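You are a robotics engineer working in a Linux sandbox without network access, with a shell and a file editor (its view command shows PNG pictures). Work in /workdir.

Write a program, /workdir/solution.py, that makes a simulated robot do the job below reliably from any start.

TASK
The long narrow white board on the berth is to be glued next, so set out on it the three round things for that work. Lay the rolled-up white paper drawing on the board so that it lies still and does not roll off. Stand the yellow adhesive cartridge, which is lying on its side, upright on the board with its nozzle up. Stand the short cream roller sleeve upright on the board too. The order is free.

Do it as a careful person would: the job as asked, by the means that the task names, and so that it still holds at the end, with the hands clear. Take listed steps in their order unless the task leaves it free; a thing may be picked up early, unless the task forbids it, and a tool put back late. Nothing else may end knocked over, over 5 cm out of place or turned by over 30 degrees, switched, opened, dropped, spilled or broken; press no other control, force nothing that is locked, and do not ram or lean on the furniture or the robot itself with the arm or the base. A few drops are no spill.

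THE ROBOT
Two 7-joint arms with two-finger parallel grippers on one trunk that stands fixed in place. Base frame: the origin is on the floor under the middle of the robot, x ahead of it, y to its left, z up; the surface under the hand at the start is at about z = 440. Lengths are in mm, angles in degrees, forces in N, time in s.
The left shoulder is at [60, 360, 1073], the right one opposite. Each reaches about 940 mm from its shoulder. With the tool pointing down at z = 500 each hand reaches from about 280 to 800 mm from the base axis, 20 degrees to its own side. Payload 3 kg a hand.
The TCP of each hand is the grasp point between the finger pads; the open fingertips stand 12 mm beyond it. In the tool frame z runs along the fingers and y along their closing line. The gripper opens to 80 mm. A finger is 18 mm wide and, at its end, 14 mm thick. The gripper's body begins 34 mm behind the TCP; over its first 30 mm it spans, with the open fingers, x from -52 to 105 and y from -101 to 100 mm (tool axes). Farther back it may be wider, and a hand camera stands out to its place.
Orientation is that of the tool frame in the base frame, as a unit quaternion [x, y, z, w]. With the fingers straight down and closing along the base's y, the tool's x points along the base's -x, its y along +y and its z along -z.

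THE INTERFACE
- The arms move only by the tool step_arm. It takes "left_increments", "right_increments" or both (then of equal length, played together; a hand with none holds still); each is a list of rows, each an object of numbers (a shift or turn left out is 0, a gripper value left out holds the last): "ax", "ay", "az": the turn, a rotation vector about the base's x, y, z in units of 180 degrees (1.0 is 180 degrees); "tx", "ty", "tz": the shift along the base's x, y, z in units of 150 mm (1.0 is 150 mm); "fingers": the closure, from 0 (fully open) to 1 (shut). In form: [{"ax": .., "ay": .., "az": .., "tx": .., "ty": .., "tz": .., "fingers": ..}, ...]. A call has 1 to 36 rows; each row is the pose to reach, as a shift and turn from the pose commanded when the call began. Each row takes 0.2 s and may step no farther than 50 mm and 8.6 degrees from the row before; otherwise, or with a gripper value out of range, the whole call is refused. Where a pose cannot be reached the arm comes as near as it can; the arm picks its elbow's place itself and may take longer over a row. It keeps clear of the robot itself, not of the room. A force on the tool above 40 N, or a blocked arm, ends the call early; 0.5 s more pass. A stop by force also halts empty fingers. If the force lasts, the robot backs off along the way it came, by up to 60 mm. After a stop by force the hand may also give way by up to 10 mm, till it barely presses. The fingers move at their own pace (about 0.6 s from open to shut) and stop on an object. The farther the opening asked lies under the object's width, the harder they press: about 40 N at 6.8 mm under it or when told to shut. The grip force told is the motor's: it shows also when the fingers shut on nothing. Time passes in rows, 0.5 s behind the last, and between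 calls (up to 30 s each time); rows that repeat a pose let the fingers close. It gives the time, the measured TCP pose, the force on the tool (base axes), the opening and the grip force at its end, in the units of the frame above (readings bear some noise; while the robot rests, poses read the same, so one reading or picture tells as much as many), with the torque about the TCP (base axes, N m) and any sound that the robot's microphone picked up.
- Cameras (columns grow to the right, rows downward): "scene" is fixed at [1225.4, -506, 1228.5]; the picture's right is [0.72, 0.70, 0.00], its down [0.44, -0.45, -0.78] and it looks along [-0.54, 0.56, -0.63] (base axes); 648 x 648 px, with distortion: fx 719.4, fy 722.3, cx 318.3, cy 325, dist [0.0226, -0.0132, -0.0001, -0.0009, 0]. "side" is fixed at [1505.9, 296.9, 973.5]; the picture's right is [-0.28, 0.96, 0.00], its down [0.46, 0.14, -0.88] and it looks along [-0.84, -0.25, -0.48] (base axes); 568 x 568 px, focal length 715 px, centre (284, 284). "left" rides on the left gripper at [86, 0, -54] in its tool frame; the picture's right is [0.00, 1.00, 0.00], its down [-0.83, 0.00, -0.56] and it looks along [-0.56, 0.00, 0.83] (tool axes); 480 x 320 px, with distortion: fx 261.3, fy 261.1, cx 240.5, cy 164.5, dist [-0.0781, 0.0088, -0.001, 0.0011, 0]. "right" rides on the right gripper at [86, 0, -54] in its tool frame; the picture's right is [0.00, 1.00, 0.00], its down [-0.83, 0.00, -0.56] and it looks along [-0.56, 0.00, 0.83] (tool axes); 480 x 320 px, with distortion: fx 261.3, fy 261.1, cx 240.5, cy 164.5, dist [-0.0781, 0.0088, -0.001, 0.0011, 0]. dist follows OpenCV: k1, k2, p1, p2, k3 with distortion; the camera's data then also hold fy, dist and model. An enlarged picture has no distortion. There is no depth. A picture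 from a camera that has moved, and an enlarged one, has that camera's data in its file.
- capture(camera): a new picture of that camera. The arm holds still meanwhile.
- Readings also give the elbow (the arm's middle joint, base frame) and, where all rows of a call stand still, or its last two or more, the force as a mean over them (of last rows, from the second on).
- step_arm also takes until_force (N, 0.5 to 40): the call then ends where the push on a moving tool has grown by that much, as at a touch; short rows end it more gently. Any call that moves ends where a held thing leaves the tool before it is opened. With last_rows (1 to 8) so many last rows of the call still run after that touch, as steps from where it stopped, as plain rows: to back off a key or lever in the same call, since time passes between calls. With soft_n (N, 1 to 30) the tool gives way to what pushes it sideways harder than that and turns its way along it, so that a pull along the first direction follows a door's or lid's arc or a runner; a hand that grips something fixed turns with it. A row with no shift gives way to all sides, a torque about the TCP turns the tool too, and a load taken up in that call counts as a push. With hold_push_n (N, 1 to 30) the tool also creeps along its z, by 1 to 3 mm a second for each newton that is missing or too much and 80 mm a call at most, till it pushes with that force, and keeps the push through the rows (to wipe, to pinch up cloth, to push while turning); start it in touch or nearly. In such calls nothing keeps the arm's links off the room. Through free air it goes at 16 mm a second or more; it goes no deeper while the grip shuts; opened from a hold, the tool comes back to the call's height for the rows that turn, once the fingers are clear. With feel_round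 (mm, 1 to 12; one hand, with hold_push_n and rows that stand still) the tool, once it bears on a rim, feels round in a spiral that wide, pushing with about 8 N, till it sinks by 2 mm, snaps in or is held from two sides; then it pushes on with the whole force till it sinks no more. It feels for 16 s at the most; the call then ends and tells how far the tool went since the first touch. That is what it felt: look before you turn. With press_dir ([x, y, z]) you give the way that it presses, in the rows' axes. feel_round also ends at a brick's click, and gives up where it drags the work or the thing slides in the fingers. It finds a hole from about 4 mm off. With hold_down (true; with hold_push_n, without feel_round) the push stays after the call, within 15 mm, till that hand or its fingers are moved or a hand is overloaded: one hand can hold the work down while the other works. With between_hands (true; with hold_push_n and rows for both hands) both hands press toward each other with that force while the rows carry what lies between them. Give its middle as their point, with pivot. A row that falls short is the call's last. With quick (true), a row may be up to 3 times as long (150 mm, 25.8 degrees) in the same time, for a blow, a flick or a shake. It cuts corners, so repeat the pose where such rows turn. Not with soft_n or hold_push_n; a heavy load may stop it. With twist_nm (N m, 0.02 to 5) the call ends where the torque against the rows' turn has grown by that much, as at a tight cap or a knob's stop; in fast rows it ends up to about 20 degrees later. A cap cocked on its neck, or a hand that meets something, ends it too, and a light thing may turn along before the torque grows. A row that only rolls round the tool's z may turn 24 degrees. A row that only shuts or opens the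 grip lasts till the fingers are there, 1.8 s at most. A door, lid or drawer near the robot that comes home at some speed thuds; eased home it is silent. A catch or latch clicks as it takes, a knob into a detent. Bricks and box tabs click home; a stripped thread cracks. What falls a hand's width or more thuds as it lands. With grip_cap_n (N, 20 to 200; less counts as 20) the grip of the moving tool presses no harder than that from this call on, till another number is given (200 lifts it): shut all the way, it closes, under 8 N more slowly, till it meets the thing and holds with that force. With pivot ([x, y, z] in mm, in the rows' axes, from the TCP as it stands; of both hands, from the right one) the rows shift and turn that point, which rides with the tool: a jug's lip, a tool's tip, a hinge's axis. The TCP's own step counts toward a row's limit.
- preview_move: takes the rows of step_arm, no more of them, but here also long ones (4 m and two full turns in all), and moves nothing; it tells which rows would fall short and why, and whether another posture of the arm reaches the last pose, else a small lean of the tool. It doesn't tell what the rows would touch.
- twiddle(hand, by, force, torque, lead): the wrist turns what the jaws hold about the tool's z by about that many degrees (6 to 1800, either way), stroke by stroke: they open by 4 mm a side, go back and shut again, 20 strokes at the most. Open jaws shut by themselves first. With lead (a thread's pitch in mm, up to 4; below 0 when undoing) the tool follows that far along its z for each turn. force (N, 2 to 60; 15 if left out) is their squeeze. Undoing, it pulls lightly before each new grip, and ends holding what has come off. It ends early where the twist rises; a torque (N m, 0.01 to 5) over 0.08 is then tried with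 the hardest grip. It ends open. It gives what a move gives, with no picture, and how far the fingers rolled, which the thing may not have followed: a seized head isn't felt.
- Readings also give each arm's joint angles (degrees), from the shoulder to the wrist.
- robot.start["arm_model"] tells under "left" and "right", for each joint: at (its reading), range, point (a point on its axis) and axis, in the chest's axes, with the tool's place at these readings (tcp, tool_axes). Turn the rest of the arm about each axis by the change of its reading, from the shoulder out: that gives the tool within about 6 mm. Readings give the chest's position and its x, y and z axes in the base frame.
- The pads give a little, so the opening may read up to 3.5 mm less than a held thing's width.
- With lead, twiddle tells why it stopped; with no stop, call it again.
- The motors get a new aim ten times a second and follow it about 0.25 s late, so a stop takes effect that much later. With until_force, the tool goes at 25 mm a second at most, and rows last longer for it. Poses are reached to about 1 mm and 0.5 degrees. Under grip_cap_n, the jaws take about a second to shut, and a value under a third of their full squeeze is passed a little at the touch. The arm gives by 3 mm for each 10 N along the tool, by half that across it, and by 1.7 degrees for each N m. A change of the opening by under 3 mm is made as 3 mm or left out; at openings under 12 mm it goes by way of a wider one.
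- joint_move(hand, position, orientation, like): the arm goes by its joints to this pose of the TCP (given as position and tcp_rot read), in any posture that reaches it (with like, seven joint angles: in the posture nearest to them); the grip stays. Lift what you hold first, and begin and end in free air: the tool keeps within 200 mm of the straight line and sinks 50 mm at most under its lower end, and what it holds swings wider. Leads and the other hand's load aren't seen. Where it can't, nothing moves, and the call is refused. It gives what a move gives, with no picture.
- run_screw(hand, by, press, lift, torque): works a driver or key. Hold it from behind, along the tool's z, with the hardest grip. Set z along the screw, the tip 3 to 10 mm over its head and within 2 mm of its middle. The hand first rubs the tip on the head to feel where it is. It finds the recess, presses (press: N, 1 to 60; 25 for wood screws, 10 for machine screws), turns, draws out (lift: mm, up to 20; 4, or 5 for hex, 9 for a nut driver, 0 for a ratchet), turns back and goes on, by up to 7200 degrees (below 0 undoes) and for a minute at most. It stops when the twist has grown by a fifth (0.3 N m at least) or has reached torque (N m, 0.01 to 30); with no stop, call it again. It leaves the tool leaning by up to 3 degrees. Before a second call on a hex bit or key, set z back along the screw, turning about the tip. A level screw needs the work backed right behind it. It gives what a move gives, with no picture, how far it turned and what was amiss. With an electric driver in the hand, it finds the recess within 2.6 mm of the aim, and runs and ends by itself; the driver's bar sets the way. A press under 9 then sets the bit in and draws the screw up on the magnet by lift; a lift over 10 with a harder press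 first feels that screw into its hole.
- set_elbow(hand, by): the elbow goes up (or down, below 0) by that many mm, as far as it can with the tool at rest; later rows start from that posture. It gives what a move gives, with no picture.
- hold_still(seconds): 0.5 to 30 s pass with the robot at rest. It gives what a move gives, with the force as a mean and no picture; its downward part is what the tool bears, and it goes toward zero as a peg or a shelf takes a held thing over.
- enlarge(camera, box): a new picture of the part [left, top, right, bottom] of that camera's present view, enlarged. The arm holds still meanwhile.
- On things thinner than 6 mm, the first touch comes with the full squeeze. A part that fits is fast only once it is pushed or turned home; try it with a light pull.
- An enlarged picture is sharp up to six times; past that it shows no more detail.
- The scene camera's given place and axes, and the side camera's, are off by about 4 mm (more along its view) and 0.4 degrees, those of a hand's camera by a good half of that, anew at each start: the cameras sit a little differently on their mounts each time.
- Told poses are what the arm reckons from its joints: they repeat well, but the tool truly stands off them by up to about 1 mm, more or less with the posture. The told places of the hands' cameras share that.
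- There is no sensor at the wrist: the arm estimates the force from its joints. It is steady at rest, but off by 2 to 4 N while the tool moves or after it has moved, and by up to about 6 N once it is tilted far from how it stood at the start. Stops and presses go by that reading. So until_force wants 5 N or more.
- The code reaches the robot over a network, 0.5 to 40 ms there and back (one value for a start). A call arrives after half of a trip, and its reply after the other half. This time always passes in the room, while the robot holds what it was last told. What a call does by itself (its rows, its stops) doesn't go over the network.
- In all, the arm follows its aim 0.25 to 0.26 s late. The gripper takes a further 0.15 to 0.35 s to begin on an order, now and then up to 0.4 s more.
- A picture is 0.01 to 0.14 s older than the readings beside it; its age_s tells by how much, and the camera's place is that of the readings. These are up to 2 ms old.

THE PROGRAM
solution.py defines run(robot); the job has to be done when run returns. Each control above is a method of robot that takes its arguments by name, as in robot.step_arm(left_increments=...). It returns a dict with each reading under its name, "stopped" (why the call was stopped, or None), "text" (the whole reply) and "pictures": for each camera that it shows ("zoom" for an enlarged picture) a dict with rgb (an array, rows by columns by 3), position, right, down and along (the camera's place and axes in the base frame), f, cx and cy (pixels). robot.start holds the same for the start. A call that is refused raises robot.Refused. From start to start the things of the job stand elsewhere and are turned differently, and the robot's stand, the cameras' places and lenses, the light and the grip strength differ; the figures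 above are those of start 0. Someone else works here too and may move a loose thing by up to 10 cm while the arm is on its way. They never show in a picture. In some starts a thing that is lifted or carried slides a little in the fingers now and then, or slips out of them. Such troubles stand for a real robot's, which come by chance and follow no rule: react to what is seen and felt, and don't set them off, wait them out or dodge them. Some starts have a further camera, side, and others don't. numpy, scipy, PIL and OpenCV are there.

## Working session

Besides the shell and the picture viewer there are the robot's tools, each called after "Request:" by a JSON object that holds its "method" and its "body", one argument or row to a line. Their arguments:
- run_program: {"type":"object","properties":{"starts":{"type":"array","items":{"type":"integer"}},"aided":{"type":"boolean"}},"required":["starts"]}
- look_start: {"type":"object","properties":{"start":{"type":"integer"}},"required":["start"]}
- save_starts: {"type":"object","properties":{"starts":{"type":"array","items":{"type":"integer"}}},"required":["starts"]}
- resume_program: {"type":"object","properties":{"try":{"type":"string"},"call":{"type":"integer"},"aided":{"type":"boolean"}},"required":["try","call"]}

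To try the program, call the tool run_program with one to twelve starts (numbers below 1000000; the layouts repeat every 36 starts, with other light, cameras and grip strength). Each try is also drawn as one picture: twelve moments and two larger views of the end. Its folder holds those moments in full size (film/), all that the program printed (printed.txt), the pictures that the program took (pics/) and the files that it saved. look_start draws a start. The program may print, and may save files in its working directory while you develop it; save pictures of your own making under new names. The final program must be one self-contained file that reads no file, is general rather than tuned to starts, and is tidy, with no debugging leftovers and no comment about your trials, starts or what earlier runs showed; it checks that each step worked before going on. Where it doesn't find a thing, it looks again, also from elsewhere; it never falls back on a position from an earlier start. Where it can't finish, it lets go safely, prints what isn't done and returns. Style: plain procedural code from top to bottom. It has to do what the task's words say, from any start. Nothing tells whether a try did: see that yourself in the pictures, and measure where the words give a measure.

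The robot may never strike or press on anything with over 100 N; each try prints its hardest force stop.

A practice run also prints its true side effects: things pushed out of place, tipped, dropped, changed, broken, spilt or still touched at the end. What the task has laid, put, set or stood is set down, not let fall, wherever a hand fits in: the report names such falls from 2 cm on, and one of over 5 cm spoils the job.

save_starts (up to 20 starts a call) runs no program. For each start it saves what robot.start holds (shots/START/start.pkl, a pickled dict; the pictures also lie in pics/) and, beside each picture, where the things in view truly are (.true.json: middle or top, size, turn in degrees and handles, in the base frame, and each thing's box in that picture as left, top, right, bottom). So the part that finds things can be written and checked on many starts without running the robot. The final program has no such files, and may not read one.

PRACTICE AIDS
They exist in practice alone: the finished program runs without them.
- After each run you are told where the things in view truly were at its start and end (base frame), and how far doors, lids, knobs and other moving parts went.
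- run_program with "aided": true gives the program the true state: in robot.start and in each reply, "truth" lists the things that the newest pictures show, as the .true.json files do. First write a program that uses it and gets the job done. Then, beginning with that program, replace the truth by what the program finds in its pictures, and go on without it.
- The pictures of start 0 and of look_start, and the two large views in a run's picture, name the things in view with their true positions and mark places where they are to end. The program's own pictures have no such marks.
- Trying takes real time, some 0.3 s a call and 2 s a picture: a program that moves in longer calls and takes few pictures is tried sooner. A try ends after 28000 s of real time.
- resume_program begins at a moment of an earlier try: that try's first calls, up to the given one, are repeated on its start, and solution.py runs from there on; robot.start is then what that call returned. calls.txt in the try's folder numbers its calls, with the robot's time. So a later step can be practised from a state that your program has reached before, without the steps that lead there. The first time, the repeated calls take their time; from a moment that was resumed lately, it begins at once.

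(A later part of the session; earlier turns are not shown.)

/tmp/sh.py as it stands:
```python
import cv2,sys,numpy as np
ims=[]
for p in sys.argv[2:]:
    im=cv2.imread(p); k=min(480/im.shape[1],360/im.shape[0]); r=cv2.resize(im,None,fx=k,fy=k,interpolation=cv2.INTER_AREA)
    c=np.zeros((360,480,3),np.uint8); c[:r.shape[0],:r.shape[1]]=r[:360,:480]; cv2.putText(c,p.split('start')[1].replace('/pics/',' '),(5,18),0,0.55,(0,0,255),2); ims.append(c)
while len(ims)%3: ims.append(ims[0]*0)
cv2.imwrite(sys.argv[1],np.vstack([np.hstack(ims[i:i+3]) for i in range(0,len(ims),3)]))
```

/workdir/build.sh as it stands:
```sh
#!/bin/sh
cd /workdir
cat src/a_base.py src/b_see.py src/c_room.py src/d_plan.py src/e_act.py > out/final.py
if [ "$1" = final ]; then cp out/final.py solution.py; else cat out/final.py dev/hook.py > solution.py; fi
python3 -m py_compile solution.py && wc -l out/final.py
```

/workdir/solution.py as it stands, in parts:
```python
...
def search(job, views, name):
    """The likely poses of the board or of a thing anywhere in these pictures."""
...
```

```bash
cd /workdir; ./build.sh final; for s in 2039 2070; do echo "=== $s"; grep -n "grasps roll" runs/047_start$s/printed.txt | head -3 | cut -c1-120; n=$(grep -n "grasps roll" runs/047_start$s/printed.txt | head -1 | cut -d: -f1); sed -n "$n,\$p" runs/047_start$s/printed.txt | grep -v "^ *$" | grep -v "route\|locate sleeve\|locate cart" | cut -c1-190 | head -48; done
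```

```text
1588 out/final.py
=== 2039
74:[121|428] grasps roll [('r', 0.51, [20, 0, 5], [-0.0, -0.2, -1.0], [-1.0, -0.0, 0.0]), ('r', 0.79, [40, 0, 2], [0.1, 
95:[170|628] grasps roll [('r', 2.08, [40, 0, 2], [0.0, 0.0, -1.0], [-0.3, -1.0, -0.0]), ('r', 2.59, [20, 0, 5], [0.1, 0
[121|428] grasps roll [('r', 0.51, [20, 0, 5], [-0.0, -0.2, -1.0], [-1.0, -0.0, 0.0]), ('r', 0.79, [40, 0, 2], [0.1, -0.2, -1.0], [1.0, 0.0, 0.1])]
[130|452]  send l 17 [370, 330, 1000] z [-0.2, 0.0, -1.0] e1 q [18, -31, -13, 157, -6, 65, 10] w 69.4 g 0 F [0, 0, -2] 
[135|469]  send r 12 [483, -238, 602] z [-0.0, -0.2, -1.0] e1 q [29, 53, -9, 129, -6, 5, 29] w 54.5 g 0 F [-1, -1, 1] 
[135|470] locate roll [29] roll_ [459, -261, 463] ax[-1.0, -0.04, -0.07] m0.74 
[137|477]  send r 7 [485, -249, 524] z [-0.1, -0.2, -1.0] e1 q [25, 66, -8, 118, -6, 6, 27] w 54.5 g 0 F [0, -1, 1] 
[137|479] locate roll [30] roll_ [459, -264, 460] ax[-1.0, 0.03, -0.04] m0.66 
[141|488]  send r 14 [479, -264, 463] z [-0.1, -0.2, -1.0] e1 q [22, 76, -6, 108, -5, 6, 27] w 54.5 g 0 F [-1, -2, 3] 
[143|498]  send r 3 [479, -264, 463] z [-0.1, -0.2, -1.0] e0 q [22, 76, -6, 108, -5, 6, 27] w 28.9 g 19 F [0, -2, 3] 
[149|530]  send r 17 [509, -231, 537] z [-0.6, 0.4, -0.7] e1 q [-4, 74, 11, 90, 17, 56, 32] w 28.9 g 20 F [2, -3, -2] 
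[153|556]  send r 17 [551, -223, 542] z [-0.0, 0.8, -0.6] e2 q [-26, 77, 27, 102, 54, 31, 31] w 28.6 g 18 F [0, 0, -2] 
[157|577]  send r 17 [606, -164, 550] z [0.1, 0.8, -0.6] e133 q [-20, 81, 31, 93, 58, 27, 36] w 15.7 g 17 F [-1, -1, -3] stopped in row 8 (right hand): the held thing left the tool; the comm
[157|577] shed False [542, -266, 463] [0.45, 0.89, 0.0]
[159|586]  send r 3 [606, -164, 550] z [0.1, 0.8, -0.6] e1 q [-20, 81, 31, 93, 58, 27, 36] w 54.0 g 0 F [-2, -1, -2] 
[161|592]  send r 6 [600, -220, 592] z [0.1, 0.8, -0.6] e0 q [-26, 72, 30, 102, 58, 30, 35] w 54.0 g 0 F [1, 0, -2] 
[166|608]  send r 19 [419, -140, 950] z [-0.2, -0.0, -1.0] e1 q [3, -6, 26, 143, 10, 54, 22] w 54.0 g 0 F [1, 0, -2] 
[170|626] locate roll [31, 32, 33, 34] roll_ [603, -134, 456] ax[0.3, 0.95, 0.0] m0.65 
[170|628] grasps roll [('r', 2.08, [40, 0, 2], [0.0, 0.0, -1.0], [-0.3, -1.0, -0.0]), ('r', 2.59, [20, 0, 5], [0.1, 0.2, -1.0], [0.3, 0.9, 0.2])]
[178|649]  send r 14 [614, -96, 589] z [-0.0, -0.0, -1.0] e1 q [20, 66, 4, 95, -12, 20, -39] w 54.0 g 0 F [0, 0, 1] 
[178|650] locate roll [35] roll_ [605, -137, 456] ax[0.31, 0.95, -0.0] m0.75 
[180|656]  send r 6 [618, -98, 518] z [0.0, 0.0, -1.0] e0 q [20, 78, 4, 84, -12, 19, -39] w 54.0 g 0 F [0, -1, 0] 
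[180|658] locate roll [36] roll_ [606, -136, 456] ax[0.33, 0.95, -0.0] m0.67 
[183|666]  send r 13 [620, -99, 457] z [0.0, 0.0, -1.0] e1 q [21, 89, 4, 70, -11, 21, -40] w 54.0 g 0 F [0, -2, 0] 
[185|674]  send r 3 [620, -99, 458] z [0.0, 0.0, -1.0] e1 q [21, 89, 4, 70, -11, 21, -40] w 30.2 g 19 F [1, -2, 0] 
[192|704]  send r 22 [601, -66, 508] z [-0.4, 0.0, -0.9] e1 q [26, 91, 0, 51, 12, 61, 18] w 30.2 g 18 F [0, -2, -1] 
[197|720]  send r 21 [622, -39, 508] z [-0.1, 0.5, -0.9] e1 q [20, 85, 8, 70, 44, 31, 56] w 30.2 g 19 F [0, -2, -1] 
[207|751]  send r 21 [685, 137, 633] z [0.0, 0.5, -0.9] e1 q [36, 89, -1, 42, 40, 38, 98] w 30.2 g 18 F [0, -2, -2] 
[209|757] shed True [631, -66, 456] [0.16, 0.99, 0.0]
[209|757] placings [(-0.15, -236, [-0.0, -0.0, -1.0], [-1.0, -0.1, 0.0])]
[213|772]  send r 13 [601, -7, 563] z [-0.1, 0.2, -1.0] e1 q [32, 73, 2, 84, 33, 22, 44] w 30.2 g 18 F [1, -1, 0] 
[217|782]  send r 13 [454, 150, 542] z [0.0, 0.0, -1.0] e1 q [59, 77, -6, 80, 15, 24, 40] w 30.2 g 18 F [0, 0, 0] 
[218|792]  send r 3 [456, 150, 519] z [0.0, 0.0, -1.0] e1 q [58, 81, -6, 75, 15, 25, 40] w 30.2 g 18 F [2, -1, 0] 
[221|800]  send r 13 [456, 149, 502] z [0.0, 0.0, -1.0] e14 q [58, 84, -6, 71, 14, 25, 40] w 30.2 g 18 F [-1, 0, 0] stopped in row 10 (right hand): the force on the tool changed by as much a
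[222|805]  send r 3 [456, 149, 502] z [0.0, 0.0, -1.0] e0 q [58, 84, -6, 71, 14, 25, 40] w 37.3 g 0 F [-1, 0, 1] 
[224|809]  send r 3 [456, 149, 502] z [0.0, 0.0, -1.0] e0 q [58, 84, -6, 71, 14, 25, 40] w 54.3 g 0 F [-1, 0, 1] 
[226|812]  send r 6 [456, 149, 572] z [0.0, 0.0, -1.0] e0 q [59, 72, -6, 84, 14, 24, 39] w 54.3 g 0 F [1, -2, 0] 
[228|824] locate roll [39, 40, 41, 42] roll_ [416, 145, 501] ax[0.99, 0.11, 0.01] m0.64 
[237|841]  send r 15 [420, -139, 950] z [-0.2, -0.0, -1.0] e1 q [45, -6, -16, 143, 5, 53, 26] w 54.3 g 0 F [1, -2, 0] 
[244|855]  send r 16 [454, -76, 504] z [-0.0, 0.0, -1.0] e1 q [33, 71, 0, 110, -17, -1, -41] w 0.0 g 3 F [1, -2, 1] 
[248|863]  send r 17 [456, -75, 455] z [0.0, -0.0, -1.0] e1 q [33, 80, 0, 101, -16, -1, -40] w 0.0 g 3 F [0, -1, 1] 
[252|871]  send r 18 [542, -69, 454] z [0.0, -0.0, -1.0] e1 q [26, 84, 3, 84, -17, 12, -47] w 0.0 g 4 F [-1, -2, -1] 
[256|884]  send r 17 [626, -64, 455] z [0.0, 0.0, -1.0] e1 q [22, 94, 7, 61, -16, 26, -54] w 0.0 g 3 F [-1, -2, 0] 
[259|895]  send r 10 [575, -67, 515] z [0.0, -0.0, -1.0] e0 q [24, 76, 4, 89, -16, 15, -49] w 79.7 g 0 F [0, -2, -1] 
[265|910]  send r 18 [421, -139, 950] z [-0.2, -0.0, -1.0] e1 q [24, -6, 5, 143, 8, 53, 24] w 79.7 g 0 F [1, -1, -2] 
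[267|921] locate roll [43, 44, 45, 46] roll_ [414, 150, 502] ax[1.0, 0.05, -0.02] m0.67 
All three are set out.
=== 2070
74:[121|422] grasps roll [('r', 3.06, [40, 0, 2], [0.2, -0.0, -1.0], [0.2, -1.0, 0.1]), ('r', 4.24, [0, 0, 2], [0.1, 0.1
[121|422] grasps roll [('r', 3.06, [40, 0, 2], [0.2, -0.0, -1.0], [0.2, -1.0, 0.1]), ('r', 4.24, [0, 0, 2], [0.1, 0.1, -1.0], [-0.3, 1.0, 0.1])]
[126|439]  send r 17 [478, -309, 592] z [0.2, -0.0, -1.0] e0 q [24, 60, -17, 135, -20, -26, -68] w 54.1 g 0 F [-1, 0, 0] 
[126|441] locate roll [29] roll_ [511, -350, 456] ax[0.26, -0.97, 0.0] m0.78 
[129|447]  send r 7 [490, -314, 516] z [0.2, 0.0, -1.0] e1 q [13, 72, -11, 121, -27, -26, -69] w 54.1 g 0 F [1, 0, 0] 
[129|449] locate roll [30] roll_ [511, -352, 463] ax[0.26, -0.96, 0.07] m0.69 
[132|458]  send r 14 [501, -314, 463] z [0.2, -0.0, -1.0] e1 q [18, 82, -13, 111, -21, -24, -68] w 54.1 g 0 F [0, 1, -1] 
[135|467]  send r 3 [501, -314, 463] z [0.2, -0.0, -1.0] e0 q [18, 82, -13, 111, -21, -24, -68] w 30.7 g 16 F [0, 1, -1] 
[143|509]  send r 16 [567, -318, 561] z [0.3, 0.4, -0.9] e0 q [-33, 75, 20, 115, -38, -18, -62] w 30.7 g 16 F [0, -1, 0] 
[152|566]  send r 15 [695, -155, 582] z [0.3, 0.4, -0.9] e0 q [-11, 80, 25, 90, -27, -4, -53] w 30.4 g 16 F [0, -1, -2] 
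[154|572] shed True [530, -423, 469] [0.43, 0.9, 0.0]
[154|572] placings [(1.84, -236, [-0.0, 0.0, -1.0], [-1.0, -0.1, 0.0]), (7.02, -216, [-0.0, 0.2, -1.0], [1.0, 0.1, 0.0])]
[160|592]  send r 20 [506, 98, 542] z [0.0, 0.0, -1.0] e1 q [50, 76, -4, 81, 10, 23, 34] w 30.4 g 16 F [0, -1, 0] 
[162|603]  send r 3 [506, 97, 521] z [0.0, 0.0, -1.0] e1 q [50, 80, -4, 78, 10, 23, 35] w 30.4 g 16 F [0, 0, -1] 
[164|613]  send r 14 [506, 98, 500] z [0.0, 0.0, -1.0] e12 q [50, 84, -4, 73, 10, 23, 35] w 30.4 g 15 F [0, -1, 1] stopped in row 11 (right hand): the force on the tool changed by as much as
[166|617]  send r 3 [506, 97, 500] z [-0.0, -0.0, -1.0] e0 q [50, 84, -4, 73, 10, 24, 36] w 37.4 g 0 F [0, 1, -1] 
[167|621]  send r 3 [506, 97, 500] z [-0.0, -0.0, -1.0] e0 q [50, 84, -4, 73, 10, 24, 36] w 54.4 g 0 F [0, 1, -1] 
[169|626]  send r 6 [505, 97, 569] z [-0.0, -0.0, -1.0] e1 q [50, 71, -4, 86, 10, 23, 35] w 54.4 g 0 F [0, 0, -1] 
[171|639] locate roll [33, 34, 35, 36] roll_ [461, 93, 503] ax[-1.0, -0.09, 0.03] m0.68 
[179|657]  send r 15 [420, -140, 950] z [-0.2, 0.0, -1.0] e1 q [40, -6, -10, 143, 6, 53, 25] w 54.4 g 0 F [0, 0, 0] 
[186|669]  send r 15 [502, -132, 505] z [-0.0, 0.0, -1.0] e1 q [28, 72, 0, 108, 9, 0, 20] w 0.0 g 8 F [-1, -1, 0] 
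[190|675]  send r 17 [501, -132, 454] z [0.0, 0.0, -1.0] e0 q [29, 80, 0, 99, 8, 0, 20] w 0.0 g 7 F [0, -2, -2] 
[194|681]  send r 18 [589, -125, 454] z [0.0, 0.0, -1.0] e1 q [26, 86, -2, 81, 7, 14, 19] w 0.0 g 8 F [0, -2, 0] 
[198|690]  send r 17 [670, -118, 454] z [-0.0, 0.0, -1.0] e1 q [24, 97, -3, 52, 6, 30, 19] w 0.0 g 8 F [1, -1, -2] 
[200|695]  send r 10 [619, -122, 515] z [0.0, -0.0, -1.0] e1 q [26, 77, -2, 86, 6, 17, 19] w 79.7 g 0 F [0, -1, 0] 
[206|708]  send r 15 [421, -139, 949] z [-0.2, 0.0, -1.0] e1 q [28, -5, 2, 143, 8, 53, 24] w 79.7 g 0 F [-2, 0, 0] 
[208|721] locate roll [37, 38, 39, 40] roll_ [463, 95, 503] ax[-0.99, -0.12, 0.03] m0.64 
All three are set out.
```

```bash
cd /workdir; cat > dev/peek.py <<'E'
def run(robot):
    s = robot.start
    print('PEEK', s.get('stopped'), {k: s[k] for k in s if any(w in k for w in ('position', 'width', 'force', 'joint', 'sound', 'heard')) and 'chest' not in k})
    for camera in ('scene', 'right', 'left'):
        robot.capture(camera=camera)
E
cp dev/peek.py solution.py
```

```text
(no output)
```

Request:
{"method": "resume_program", "body": {
  "try": "046_start2070",
  "call": 70
}}

```text
start 2070: the program ran to its end; ended at 162 s after 3 calls; force stops 0; side effects: work light cord was pushed out of place; plan joinery is still touched; picture: runs/048_start2070/film.png
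truly, at the start (base frame, mm): roller sleeve middle [731.0, -47.0, 490.0], turned 75.0 degrees; lining board middle [700.0, 136.0, 473.0], turned -86.0 degrees; rolled joinery drawing middle [513.0, -347.0, 467.0], turned -79.0 degrees; bonding adhesive cartridge middle [538.0, -30.0, 463.0], turned -108.0 degrees; work light cord middle [621.0, 29.0, 797.0]; lining board middle [720.0, 148.0, 451.0], turned -87.0 degrees; oak wedge middle [610.0, 340.0, 454.0], turned -103.0 degrees; brass tee middle [533.0, 339.0, 459.0], turned -95.0 degrees; parts crate middle [480.0, 395.0, 502.0], turned -87.0 degrees; oak wedge middle [440.0, 340.0, 454.0], turned -99.0 degrees; brass hinge middle [610.0, 455.0, 447.0], turned -79.0 degrees; small clamp middle [348.0, -64.0, 449.0], turned -80.0 degrees; door catch middle [525.0, 455.0, 455.0], turned -99.0 degrees; bronze union middle [640.0, 505.0, 469.0], turned -90.0 degrees; deck cleat middle [440.0, 455.0, 460.0], turned -87.0 degrees; work light plug middle [400.0, -500.0, 482.0], turned 0.0 degrees
truly, at the end (base frame, mm): roller sleeve middle [374.0, 141.0, 534.0], turned 105.0 degrees; lining board middle [700.0, 136.0, 473.0], turned -86.0 degrees; rolled joinery drawing middle [678.0, -195.0, 569.0], turned -110.0 degrees; bonding adhesive cartridge middle [318.0, 108.0, 600.0], turned -176.0 degrees; drawing sheet middle [950.0, -90.0, 440.0], its own corners [[868.0, 72.0, 440.0], [770.0, -113.0, 440.0], [1032.0, -252.0, 440.0], [1130.0, -67.0, 440.0]], 100% lying open; lining board middle [720.0, 148.0, 451.0], turned -88.0 degrees; work light cord middle [549.0, 68.0, 795.0]; small clamp middle [348.0, -64.0, 449.0], turned -80.0 degrees; dust cloth middle [800.0, -551.0, 441.0], its own corners [[666.0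, -347.0, 441.0], [628.0, -708.0, 441.0], [926.0, -748.0, 441.0], [963.0, -387.0, 442.0]], 100% lying open
PEEK None {'left_position': [370.2, 330.1, 999.8], 'left_contact_force': [0.5, 0.7, -0.2], 'left_mean force': [0.48, 0.7, -0.22], 'left_gripper_width': 80.0, 'left_grip_force': 0.1, 'left_joint angles': [5.9, -30.1, -0.8, 157.4, 0.5, 64.6, 4.9], 'right_position': [693.5, -154.6, 576.6], 'right_contact_force': [0.0, -0.4, -0.1], 'right_mean force': [-0.01, -0.37, -0.03], 'right_gripper_width': 30.7, 'right_grip_force': 16.1, 'right_joint angles': [-11.7, 81.4, 25.0, 88.9, -32.0, -4.4, -49.1]}
```

Request:
{"method": "resume_program", "body": {
  "try": "046_start2129",
  "call": 68
}}

```text
start 2129: the program ran to its end; ended at 154 s after 3 calls; force stops 0; side effects: rolled joinery drawing was let fall 3 cm into its place; picture: runs/049_start2129/film.png
truly, at the start (base frame, mm): roller sleeve middle [686.0, -179.0, 490.0], turned 137.0 degrees; lining board middle [650.0, 136.0, 473.0], turned -86.0 degrees; rolled joinery drawing middle [426.0, -394.0, 456.0], turned 94.0 degrees; bonding adhesive cartridge middle [488.0, -30.0, 463.0], turned -108.0 degrees; work light cord middle [576.0, 52.0, 799.0]; lining board middle [670.0, 148.0, 451.0], turned -88.0 degrees; oak wedge middle [560.0, 340.0, 454.0], turned -103.0 degrees; parts crate middle [430.0, 395.0, 502.0], turned -87.0 degrees; brass hinge middle [560.0, 455.0, 447.0], turned -79.0 degrees; bronze union middle [590.0, 505.0, 469.0], turned -90.0 degrees; door catch middle [475.0, 455.0, 455.0], turned -99.0 degrees; deck cleat middle [390.0, 455.0, 460.0], turned -87.0 degrees; work light plug middle [350.0, -500.0, 482.0], turned 0.0 degrees
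truly, at the end (base frame, mm): roller sleeve middle [327.0, 138.0, 534.0], turned 137.0 degrees; lining board middle [650.0, 136.0, 473.0], turned -86.0 degrees; rolled joinery drawing middle [437.0, -388.0, 456.0], turned 87.0 degrees; bonding adhesive cartridge middle [267.0, 96.0, 600.0], turned -158.0 degrees; work light plug middle [350.0, -500.0, 482.0], turned 0.0 degrees; small clamp middle [298.0, -64.0, 449.0], turned -80.0 degrees; dust cloth middle [750.0, -551.0, 441.0], its own corners [[616.0, -347.0, 441.0], [578.0, -708.0, 441.0], [876.0, -748.0, 441.0], [913.0, -387.0, 442.0]], 100% lying open; work light cord middle [545.0, 41.0, 793.0]
PEEK stopped in row 6 (right hand): the held thing left the tool; the commanded pose is now the measured one {'left_position': [370.2, 330.2, 1000.8], 'left_contact_force': [-1.8, 0.1, -1.3], 'left_gripper_width': 80.0, 'left_grip_force': 0.2, 'left_joint angles': [5.2, -30.1, -0.3, 157.3, 1.0, 64.7, 4.3], 'right_position': [435.4, -365.4, 523.5], 'right_contact_force': [1.6, 0.0, -0.4], 'right_gripper_width': 17.0, 'right_grip_force': 0.1, 'right_joint angles': [-31.0, 71.0, 14.9, 110.4, -159.5, 6.7, 47.5], "right joints allow a turn about the tool's z of": [140.0, -260.0]}
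```

Request:
{"method": "resume_program", "body": {
  "try": "046_start2052",
  "call": 69
}}

```text
start 2052: the program ran to its end; ended at 158 s after 3 calls; force stops 0; side effects: plan joinery is still touched; work light cord is still touched; picture: runs/050_start2052/film.png
truly, at the start (base frame, mm): roller sleeve middle [666.0, -151.0, 490.0], turned 59.0 degrees; lining board middle [650.0, 186.0, 473.0], turned -86.0 degrees; rolled joinery drawing middle [483.0, -171.0, 464.0], turned 150.0 degrees; bonding adhesive cartridge middle [488.0, 20.0, 464.0], turned -108.0 degrees; work light cord middle [568.0, 110.0, 799.0]; oak wedge middle [560.0, 390.0, 454.0], turned -103.0 degrees; brass tee middle [483.0, 389.0, 459.0], turned -95.0 degrees; parts crate middle [430.0, 445.0, 502.0], turned -87.0 degrees; brass hinge middle [560.0, 505.0, 447.0], turned -79.0 degrees; bronze union middle [590.0, 555.0, 469.0], turned -90.0 degrees; lining board middle [670.0, 198.0, 451.0], turned -88.0 degrees; door catch middle [475.0, 505.0, 455.0], turned -99.0 degrees; oak wedge middle [390.0, 390.0, 454.0], turned -99.0 degrees; deck cleat middle [390.0, 505.0, 460.0], turned -87.0 degrees; drawing sheet middle [900.0, -40.0, 440.0], its own corners [[818.0, 122.0, 440.0], [720.0, -63.0, 440.0], [982.0, -203.0, 440.0], [1080.0, -17.0, 440.0]], 100% lying open; brass elbow middle [310.0, 385.0, 460.0], turned -89.0 degrees
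truly, at the end (base frame, mm): roller sleeve middle [319.0, 185.0, 534.0], turned -73.0 degrees; lining board middle [650.0, 186.0, 473.0], turned -86.0 degrees; rolled joinery drawing middle [536.0, -178.0, 557.0], turned 87.0 degrees; bonding adhesive cartridge middle [262.0, 147.0, 600.0], turned -153.0 degrees; work light plug middle [350.0, -450.0, 482.0], turned 0.0 degrees; small clamp middle [298.0, -14.0, 449.0], turned -80.0 degrees; work light cord middle [564.0, 82.0, 806.0]; dust cloth middle [750.0, -501.0, 441.0], its own corners [[616.0, -297.0, 441.0], [578.0, -658.0, 441.0], [876.0, -698.0, 441.0], [913.0, -337.0, 442.0]], 100% lying open; drawing sheet middle [900.0, -40.0, 440.0], its own corners [[818.0, 122.0, 440.0], [720.0, -63.0, 440.0], [982.0, -203.0, 440.0], [1080.0, -17.0, 440.0]], 100% lying open; lining board middle [670.0, 198.0, 451.0], turned -88.0 degrees
PEEK None {'left_position': [370.1, 330.5, 999.6], 'left_contact_force': [0.1, -1.4, -0.8], 'left_gripper_width': 69.3, 'left_grip_force': 0.1, 'left_joint angles': [6.1, -30.0, -1.1, 157.4, 0.3, 64.7, 5.1], 'right_position': [533.6, -205.1, 522.4], 'right_contact_force': [-0.3, -2.3, -0.4], 'right_gripper_width': 19.4, 'right_grip_force': 15.7, 'right_joint angles': [-20.8, 78.1, 29.9, 110.9, 22.4, -2.1, 57.8], "right joints allow a turn about the tool's z of": [100.0, -340.0]}
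```

Request:
{"method": "resume_program", "body": {
  "try": "046_start2039",
  "call": 67
}}

```text
start 2039: the program ran to its end; ended at 157 s after 3 calls; force stops 0; side effects: plan joinery is still touched; picture: runs/051_start2039/film.png
truly, at the start (base frame, mm): roller sleeve middle [696.0, -215.0, 490.0], turned -176.0 degrees; lining board middle [650.0, 186.0, 473.0], turned -86.0 degrees; rolled joinery drawing middle [459.0, -262.0, 467.0], turned -176.0 degrees; bonding adhesive cartridge middle [488.0, 20.0, 463.0], turned -108.0 degrees; work light cord middle [581.0, 82.0, 799.0]; lining board middle [670.0, 198.0, 451.0], turned -88.0 degrees; oak wedge middle [560.0, 390.0, 454.0], turned -103.0 degrees; work light plug middle [350.0, -450.0, 482.0], turned 0.0 degrees; parts crate middle [430.0, 445.0, 502.0], turned -87.0 degrees; brass hinge middle [560.0, 505.0, 447.0], turned -79.0 degrees; bronze union middle [590.0, 555.0, 469.0], turned -90.0 degrees; door catch middle [475.0, 505.0, 455.0], turned -99.0 degrees; dust cloth middle [750.0, -501.0, 441.0], its own corners [[616.0, -297.0, 441.0], [578.0, -658.0, 441.0], [876.0, -698.0, 441.0], [913.0, -337.0, 442.0]], 100% lying open; deck cleat middle [390.0, 505.0, 460.0], turned -87.0 degrees
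truly, at the end (base frame, mm): roller sleeve middle [321.0, 190.0, 534.0], turned -175.0 degrees; lining board middle [650.0, 186.0, 473.0], turned -86.0 degrees; rolled joinery drawing middle [455.0, -260.0, 478.0], turned 177.0 degrees; bonding adhesive cartridge middle [261.0, 153.0, 600.0], turned -165.0 degrees; work light plug middle [350.0, -450.0, 482.0], turned 0.0 degrees; small clamp middle [298.0, -14.0, 449.0], turned -80.0 degrees; dust cloth middle [750.0, -501.0, 441.0], its own corners [[616.0, -297.0, 441.0], [578.0, -658.0, 441.0], [876.0, -698.0, 441.0], [913.0, -337.0, 442.0]], 100% lying open; work light cord middle [553.0, 72.0, 796.0]
PEEK None {'left_position': [369.5, 330.4, 1000.1], 'left_contact_force': [-1.0, 1.2, -1.1], 'left_mean force': [-0.95, 1.16, -1.11], 'left_gripper_width': 69.4, 'left_grip_force': 0.0, 'left_joint angles': [6.8, -30.4, -2.0, 157.6, 0.3, 64.7, 5.0], 'right_position': [496.4, -265.4, 459.4], 'right_contact_force': [-0.3, 0.4, 1.4], 'right_mean force': [-0.15, 0.07, 1.48], 'right_gripper_width': 14.3, 'right_grip_force': 17.7, 'right_joint angles': [26.6, 78.5, -9.3, 108.1, -0.8, -2.0, 28.4], "right joints allow a turn about the tool's z of": [140.0, -290.0]}
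```

```bash
cd /workdir; ./build.sh final; ls runs | tail -5
```

```text
1588 out/final.py
047_start2129
048_start2070
049_start2129
050_start2052
051_start2039
```

```bash
cd /workdir; ls runs/048_start2070/pics runs/050_start2052/pics runs/051_start2039/pics | grep png | tr '\n' ' '; python3 /tmp/sh.py out/a.png $(for r in 048_start2070 050_start2052 051_start2039; do ls runs/$r/pics/*png | tail -3; done)
```

```text
090_scene.png 091_right.png 092_left.png 088_scene.png 089_right.png 090_left.png 085_scene.png 086_right.png 087_left.png 
```

View /workdir/out/a.png

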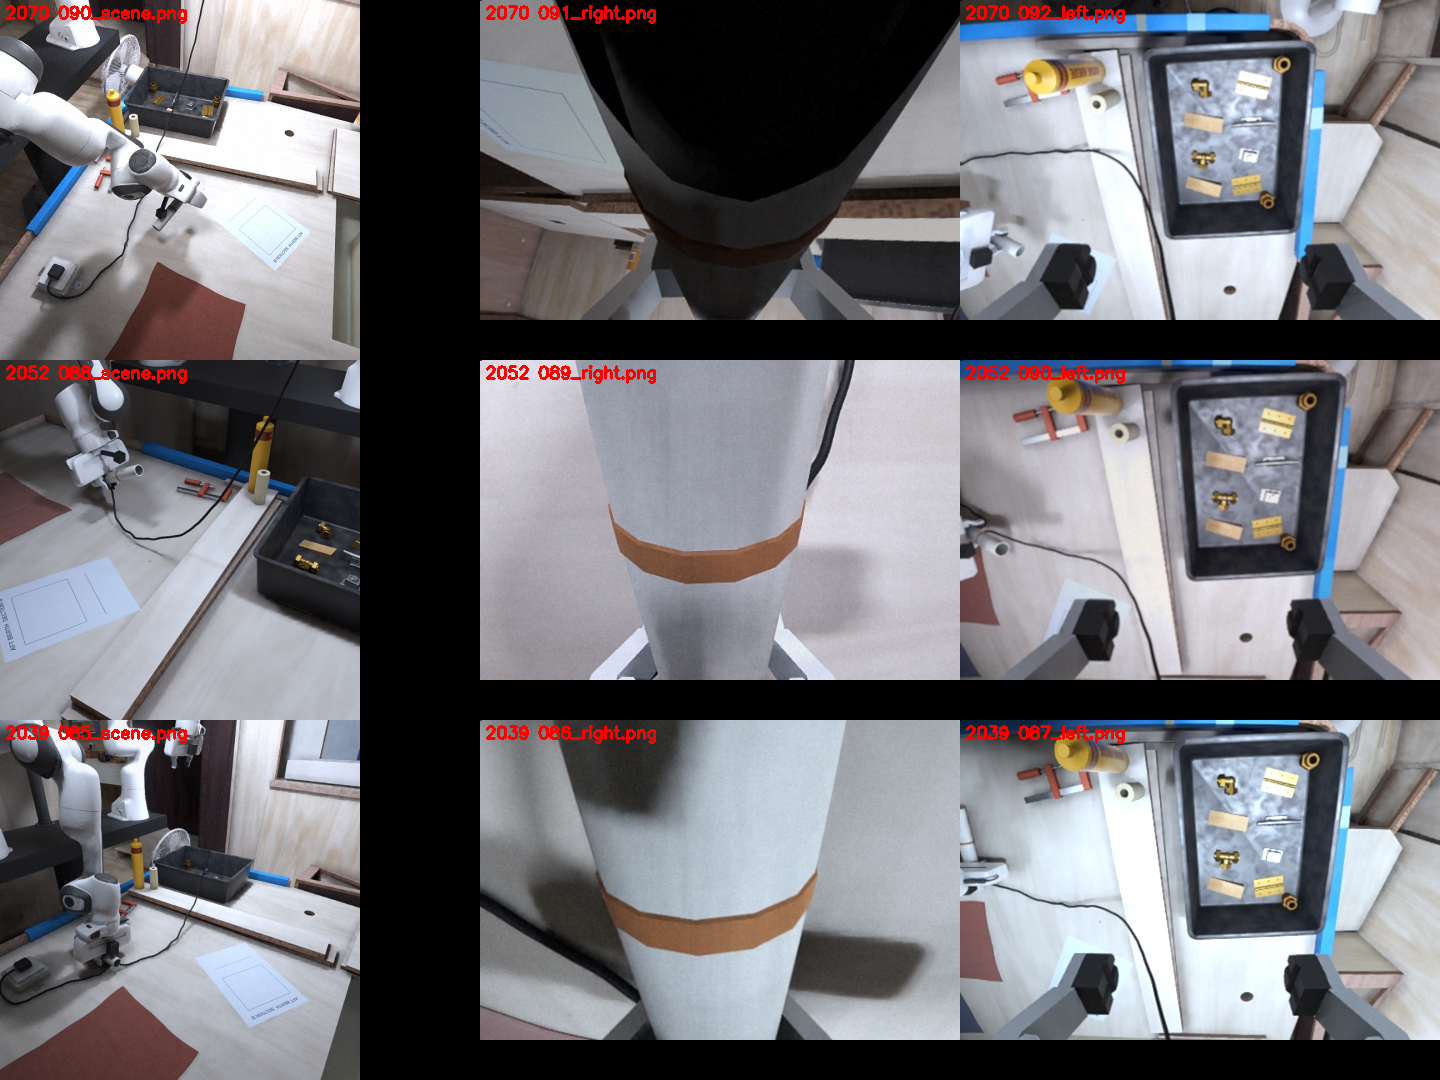

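```bash
cd /workdir; cat > dev/t_wedge.py <<'E'
import glob,re,sys,pickle
rows=[]
for p in sorted(glob.glob('runs/0[3-4]*_start*/printed.txt')):
    L=open(p).read().splitlines(); cur=None; fit=None; i=0
    for i,l in enumerate(L):
        m=re.search(r'grasps (\w+)',l)
        if m: cur=m.group(1); took=False
        m=re.search(r'locate roll \[\d+\] roll_ \[(-?\d+), (-?\d+), (\d+)\]',l)
        if m: fit=int(m.group(3))
        m=re.search(r'send (\w) 3 \[(-?\d+), (-?\d+), (\d+)\].* w ([\d.]+) g (\d+)',l)
        if cur=='roll' and m and int(m.group(6))>8 and not took:
            took=True; ws=[]; end=''
            for k in L[i+1:]:
                mm=re.search(r'send \w \d+ \[(-?\d+), (-?\d+), (\d+)\].* w ([\d.]+) g (\d+) F \[.*?\] ?(.*)',k)
                if 'shed' in k: end+=' '+k.split('] ',1)[1][:10]
                if mm:
                    if float(mm.group(4))>36: break
                    ws.append((float(mm.group(4)),int(mm.group(5)),int(mm.group(3))))
                    if 'left the tool' in k: end+=' LEFT'
            s=int(re.search(r'start(\d+)',p).group(1))
            lo=min(ws) if ws else None
            rows.append((float(m.group(5)),p.split('/')[1],s%36,'fit',fit,'tcp',int(m.group(4)),'min',lo,end))
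rows.sort()
print(len(rows))
for r in rows:
    if r[0]<29.9 or (r[8] and r[8][0]<29) or 'LEFT' in r[-1]: print(*r)
import numpy as np
print(np.percentile([r[0] for r in rows],[10,25,50,75,90,100]))
E
python3 dev/t_wedge.py; sed -n 411,462p solution.py; sed -n 835,884p solution.py
```

```text
100
28.9 047_start2039 23 fit 460 tcp 463 min (15.7, 17, 550)  LEFT shed False
29.6 040_start400 4 fit 456 tcp 458 min (29.1, 18, 498)  shed True 
30.1 032_start167 23 fit 469 tcp 474 min (0.0, 17, 577)  LEFT shed True 
30.4 034_start163 19 fit 456 tcp 458 min (21.1, 0, 489)  LEFT
30.4 035_start381 21 fit 456 tcp 458 min (15.7, 0, 531)  LEFT
30.6 042_start442 10 fit 459 tcp 460 min (23.8, 0, 500)  LEFT
30.7 034_start154 10 fit 456 tcp 458 min (25.5, 0, 498)  LEFT
[30.1 30.2 30.4 30.4 30.6 31. ]
def in_workspace(points):
    return (points[:, 0] > 0) & (np.hypot(points[:, 0], points[:, 1]) < 1150)


def on_board(board, points):
    """Points along and across the board, from its middle."""
    offset = points - board['centre']
    return dot(offset, board['axis']), dot(offset, np.cross(UP, board['axis']))


def support_height(board, points):
    along, across = on_board(board, points)
    return np.where((np.abs(along) < BOARD_LENGTH / 2) & (np.abs(across) < BOARD_WIDTH / 2), BOARD_Z, BERTH_Z)


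def poses_from(job, name, standing, rows):
    """Poses at rest for rows of x, y, yaw and pitch; the board's axis points away from the robot."""
    centres = np.c_[rows[:, :2], np.full(len(rows), BOARD_Z)]
    if name == 'board':
        axes = direction(rows[:, 2])
        return centres, axes * np.where(dot(axes, centres) < 0, -1, 1)[:, None]
    shape = SHAPES[name]
    if standing:
        centres[:, 2] = support_height(job['board'], centres) + shape['half']
        return centres, np.tile(UP, (len(rows), 1))
    axes = direction(rows[:, 2], rows[:, 3])
    offsets = np.linspace(*shape['barrel'], 15)[:, None] * axes[:, None]
    ground = support_height(job['board'], centres[:, None] + offsets)
    centres[:, 2] = (ground - offsets[..., 2]).max(axis=1) + shape['radius'] * np.cos(rows[:, 3])
    return centres, axes


def resting_pose(job, name, standing, row):
    centres, axes = poses_from(job, name, standing, row[None])
    return dict(name=name, standing=standing, row=row, centre=centres[0], axis=axes[0], lost=False)


def end_for_end(row):
    return row * [1, 1, 1, -1] + [0, 0, np.pi, 0]


def refine(job, views, name, standing, row, fine=None):
    """The best pose at rest near a guess."""
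    def cost(rows):
        slant = 0.25 * np.abs(rows[:, 3]) if name == 'roll' else 0.6 * np.abs(rows[:, 3])
        return slant - match(views, name, *poses_from(job, name, standing, rows), fine)

    spread = np.array([12, 12, 0.02, 0] if name == 'board' else [8, 8, 0, 0] if standing else [8, 8, 0.1, 0.06])
    row, _ = minimise(cost, row, spread * (0.35 if fine else 1.0), rounds=8 if fine else 6, count=100)
    pose = resting_pose(job, name, standing, row)
    return dict(pose, match=match(views, name, pose['centre'][None], pose['axis'][None])[0])

def open_for(name):
    return 80.0 if name is None else 2 * SHAPES[name]['radius'] + 22


def thing_balls(name, centres, axes):
    radius, half = SHAPES[name]['radius'], SHAPES[name]['half']
    stations = np.linspace(0.7 * radius - half, half - 0.7 * radius, int(1.6 * half / radius) + 1)
    return centres[..., None, :] + stations[:, None] * axes[..., None, :], np.full(len(stations), radius + 1)


def possible_holds(name):
    """Centres, axes and costs of the holds that leave the palm clear of the thing."""
    offsets = dict(roll=np.arange(-80, 81, 20), sleeve=[-30, 0, 30], cartridge=[-5, 5, 15, 25])[name]
    angle, offset = (part.ravel() for part in np.meshgrid(np.radians(np.arange(0, 360, 10)), offsets))
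    axes = np.stack([np.sin(angle), 0 * angle, np.cos(angle)], axis=1)
    centres = 2 * UP - offset[:, None] * axes
    gaps = thing_gap(dict(name=name, centre=centres[:, None], axis=axes[:, None]), PALM_BALLS[:, :3]) - PALM_BALLS[:, 3]
    cost = dict(roll=0.7 * (offset / 100) ** 2 + 2 * axes[:, 2] ** 2,
                sleeve=0.5 * (1 + np.sign(offset) * axes[:, 2]) + 0.3 * axes[:, 0] ** 2,
                cartridge=(offset / 35) ** 2 + 4 * axes[:, 2] ** 2 + 0.4 * (axes[:, 0] < 0))[name]
    good = (gaps.min(axis=1) > 7) & (cost < 1.2)
    return centres[good], axes[good], cost[good]


def axis_frames(axes, sideways):
    sideways = unit(sideways - dot(sideways, axes)[..., None] * axes)
    axes = axes + 0 * sideways
    return np.stack([np.cross(sideways, axes), sideways, axes], axis=-1)


def tool_frames(hold_axes, axis, standing):
    """For each hold, the sensible tool frames all round a thing's axis: hold numbers and frames."""
    first = np.array([1.0, 0.0, 0.0]) if standing else unit(np.cross(UP, axis))
    spins = np.radians(np.arange(0, 360, 10))[:, None]
    around = axis_frames(axis, np.cos(spins) * first + np.sin(spins) * np.cross(axis, first))
    frames = around @ np.swapaxes(axis_frames(hold_axes, np.array([0.0, 1.0, 0.0])), 1, 2)[:, None]
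    sensible = (frames[..., 2, 2] < (0.35 if standing else -0.6)) & (np.abs(frames[..., 2, 1]) < 0.4)
    return np.nonzero(sensible)[0], frames[sensible]


def pickings(job, hand, name, holds):
    """The ways to take a thing where it is: hold numbers, places, frames and costs."""
    pose = job['things'][name]
    index, frames = tool_frames(holds[1], pose['axis'], pose['standing'])
    places = pose['centre'] - np.einsum('nij,nj->ni', frames, holds[0][index])
    back = -frames[:, :, 2]
    cost = pose_cost(job, hand, places, frames, [130 * back, LIFT * UP, 60 * back, 0.0], name)
    return index, places, frames, cost + holds[2][index] + 0.4 * (1 - back[:, 2]) + frames[:, 2, 1] ** 2
```

```bash
cd /workdir; cp dev/peek.py solution.py
```

```text
(no output)
```

Request:
{"method": "resume_program", "body": {
  "try": "046_start2052",
  "call": 70
}}

```text
start 2052: the program ran to its end; ended at 162 s after 3 calls; force stops 0; side effects: plan joinery is still touched; work light cord is still touched; picture: runs/052_start2052/film.png
truly, at the start (base frame, mm): roller sleeve middle [666.0, -151.0, 490.0], turned 59.0 degrees; lining board middle [650.0, 186.0, 473.0], turned -86.0 degrees; rolled joinery drawing middle [483.0, -171.0, 464.0], turned 150.0 degrees; bonding adhesive cartridge middle [488.0, 20.0, 464.0], turned -108.0 degrees; work light cord middle [568.0, 110.0, 799.0]; oak wedge middle [560.0, 390.0, 454.0], turned -103.0 degrees; brass tee middle [483.0, 389.0, 459.0], turned -95.0 degrees; parts crate middle [430.0, 445.0, 502.0], turned -87.0 degrees; brass hinge middle [560.0, 505.0, 447.0], turned -79.0 degrees; bronze union middle [590.0, 555.0, 469.0], turned -90.0 degrees; lining board middle [670.0, 198.0,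 451.0], turned -88.0 degrees; door catch middle [475.0, 505.0, 455.0], turned -99.0 degrees; oak wedge middle [390.0, 390.0, 454.0], turned -99.0 degrees; deck cleat middle [390.0, 505.0, 460.0], turned -87.0 degrees; drawing sheet middle [900.0, -40.0, 440.0], its own corners [[818.0, 122.0, 440.0], [720.0, -63.0, 440.0], [982.0, -203.0, 440.0], [1080.0, -17.0, 440.0]], 100% lying open; brass elbow middle [310.0, 385.0, 460.0], turned -89.0 degrees
truly, at the end (base frame, mm): roller sleeve middle [319.0, 185.0, 534.0], turned -73.0 degrees; lining board middle [650.0, 186.0, 473.0], turned -86.0 degrees; rolled joinery drawing middle [574.0, -140.0, 562.0], turned 75.0 degrees; bonding adhesive cartridge middle [262.0, 147.0, 600.0], turned -153.0 degrees; small clamp middle [298.0, -14.0, 449.0], turned -80.0 degrees; work light plug middle [350.0, -450.0, 482.0], turned 0.0 degrees; work light cord middle [578.0, 105.0, 807.0]; drawing sheet middle [900.0, -40.0, 440.0], its own corners [[818.0, 122.0, 440.0], [720.0, -63.0, 440.0], [982.0, -203.0, 440.0], [1080.0, -17.0, 440.0]], 100% lying open; lining board middle [670.0, 198.0, 451.0], turned -88.0 degrees; dust cloth middle [750.0, -501.0, 441.0], its own corners [[616.0, -297.0, 441.0], [578.0, -658.0, 441.0], [876.0, -698.0, 441.0], [913.0, -337.0, 442.0]], 100% lying open
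PEEK stopped in row 9 (right hand): the force on the tool changed by as much as was asked; the commanded pose now lies on the row's line, as far along as the tool got {'left_position': [370.1, 330.3, 999.7], 'left_contact_force': [-0.5, -0.9, 0.3], 'left_gripper_width': 69.3, 'left_grip_force': 0.1, 'left_joint angles': [6.1, -30.0, -1.1, 157.4, 0.4, 64.7, 5.1], 'right_position': [566.6, -166.1, 526.8], 'right_contact_force': [-2.9, -8.6, -0.3], 'right_gripper_width': 17.4, 'right_grip_force': 14.5, 'right_joint angles': [-14.9, 80.3, 32.1, 104.9, 29.8, -7.1, 65.5], "right joints allow a turn about the tool's z of": [90.0, -360.0]}
```

```bash
cd /workdir; ./build.sh final
```

```text
1588 out/final.py
```

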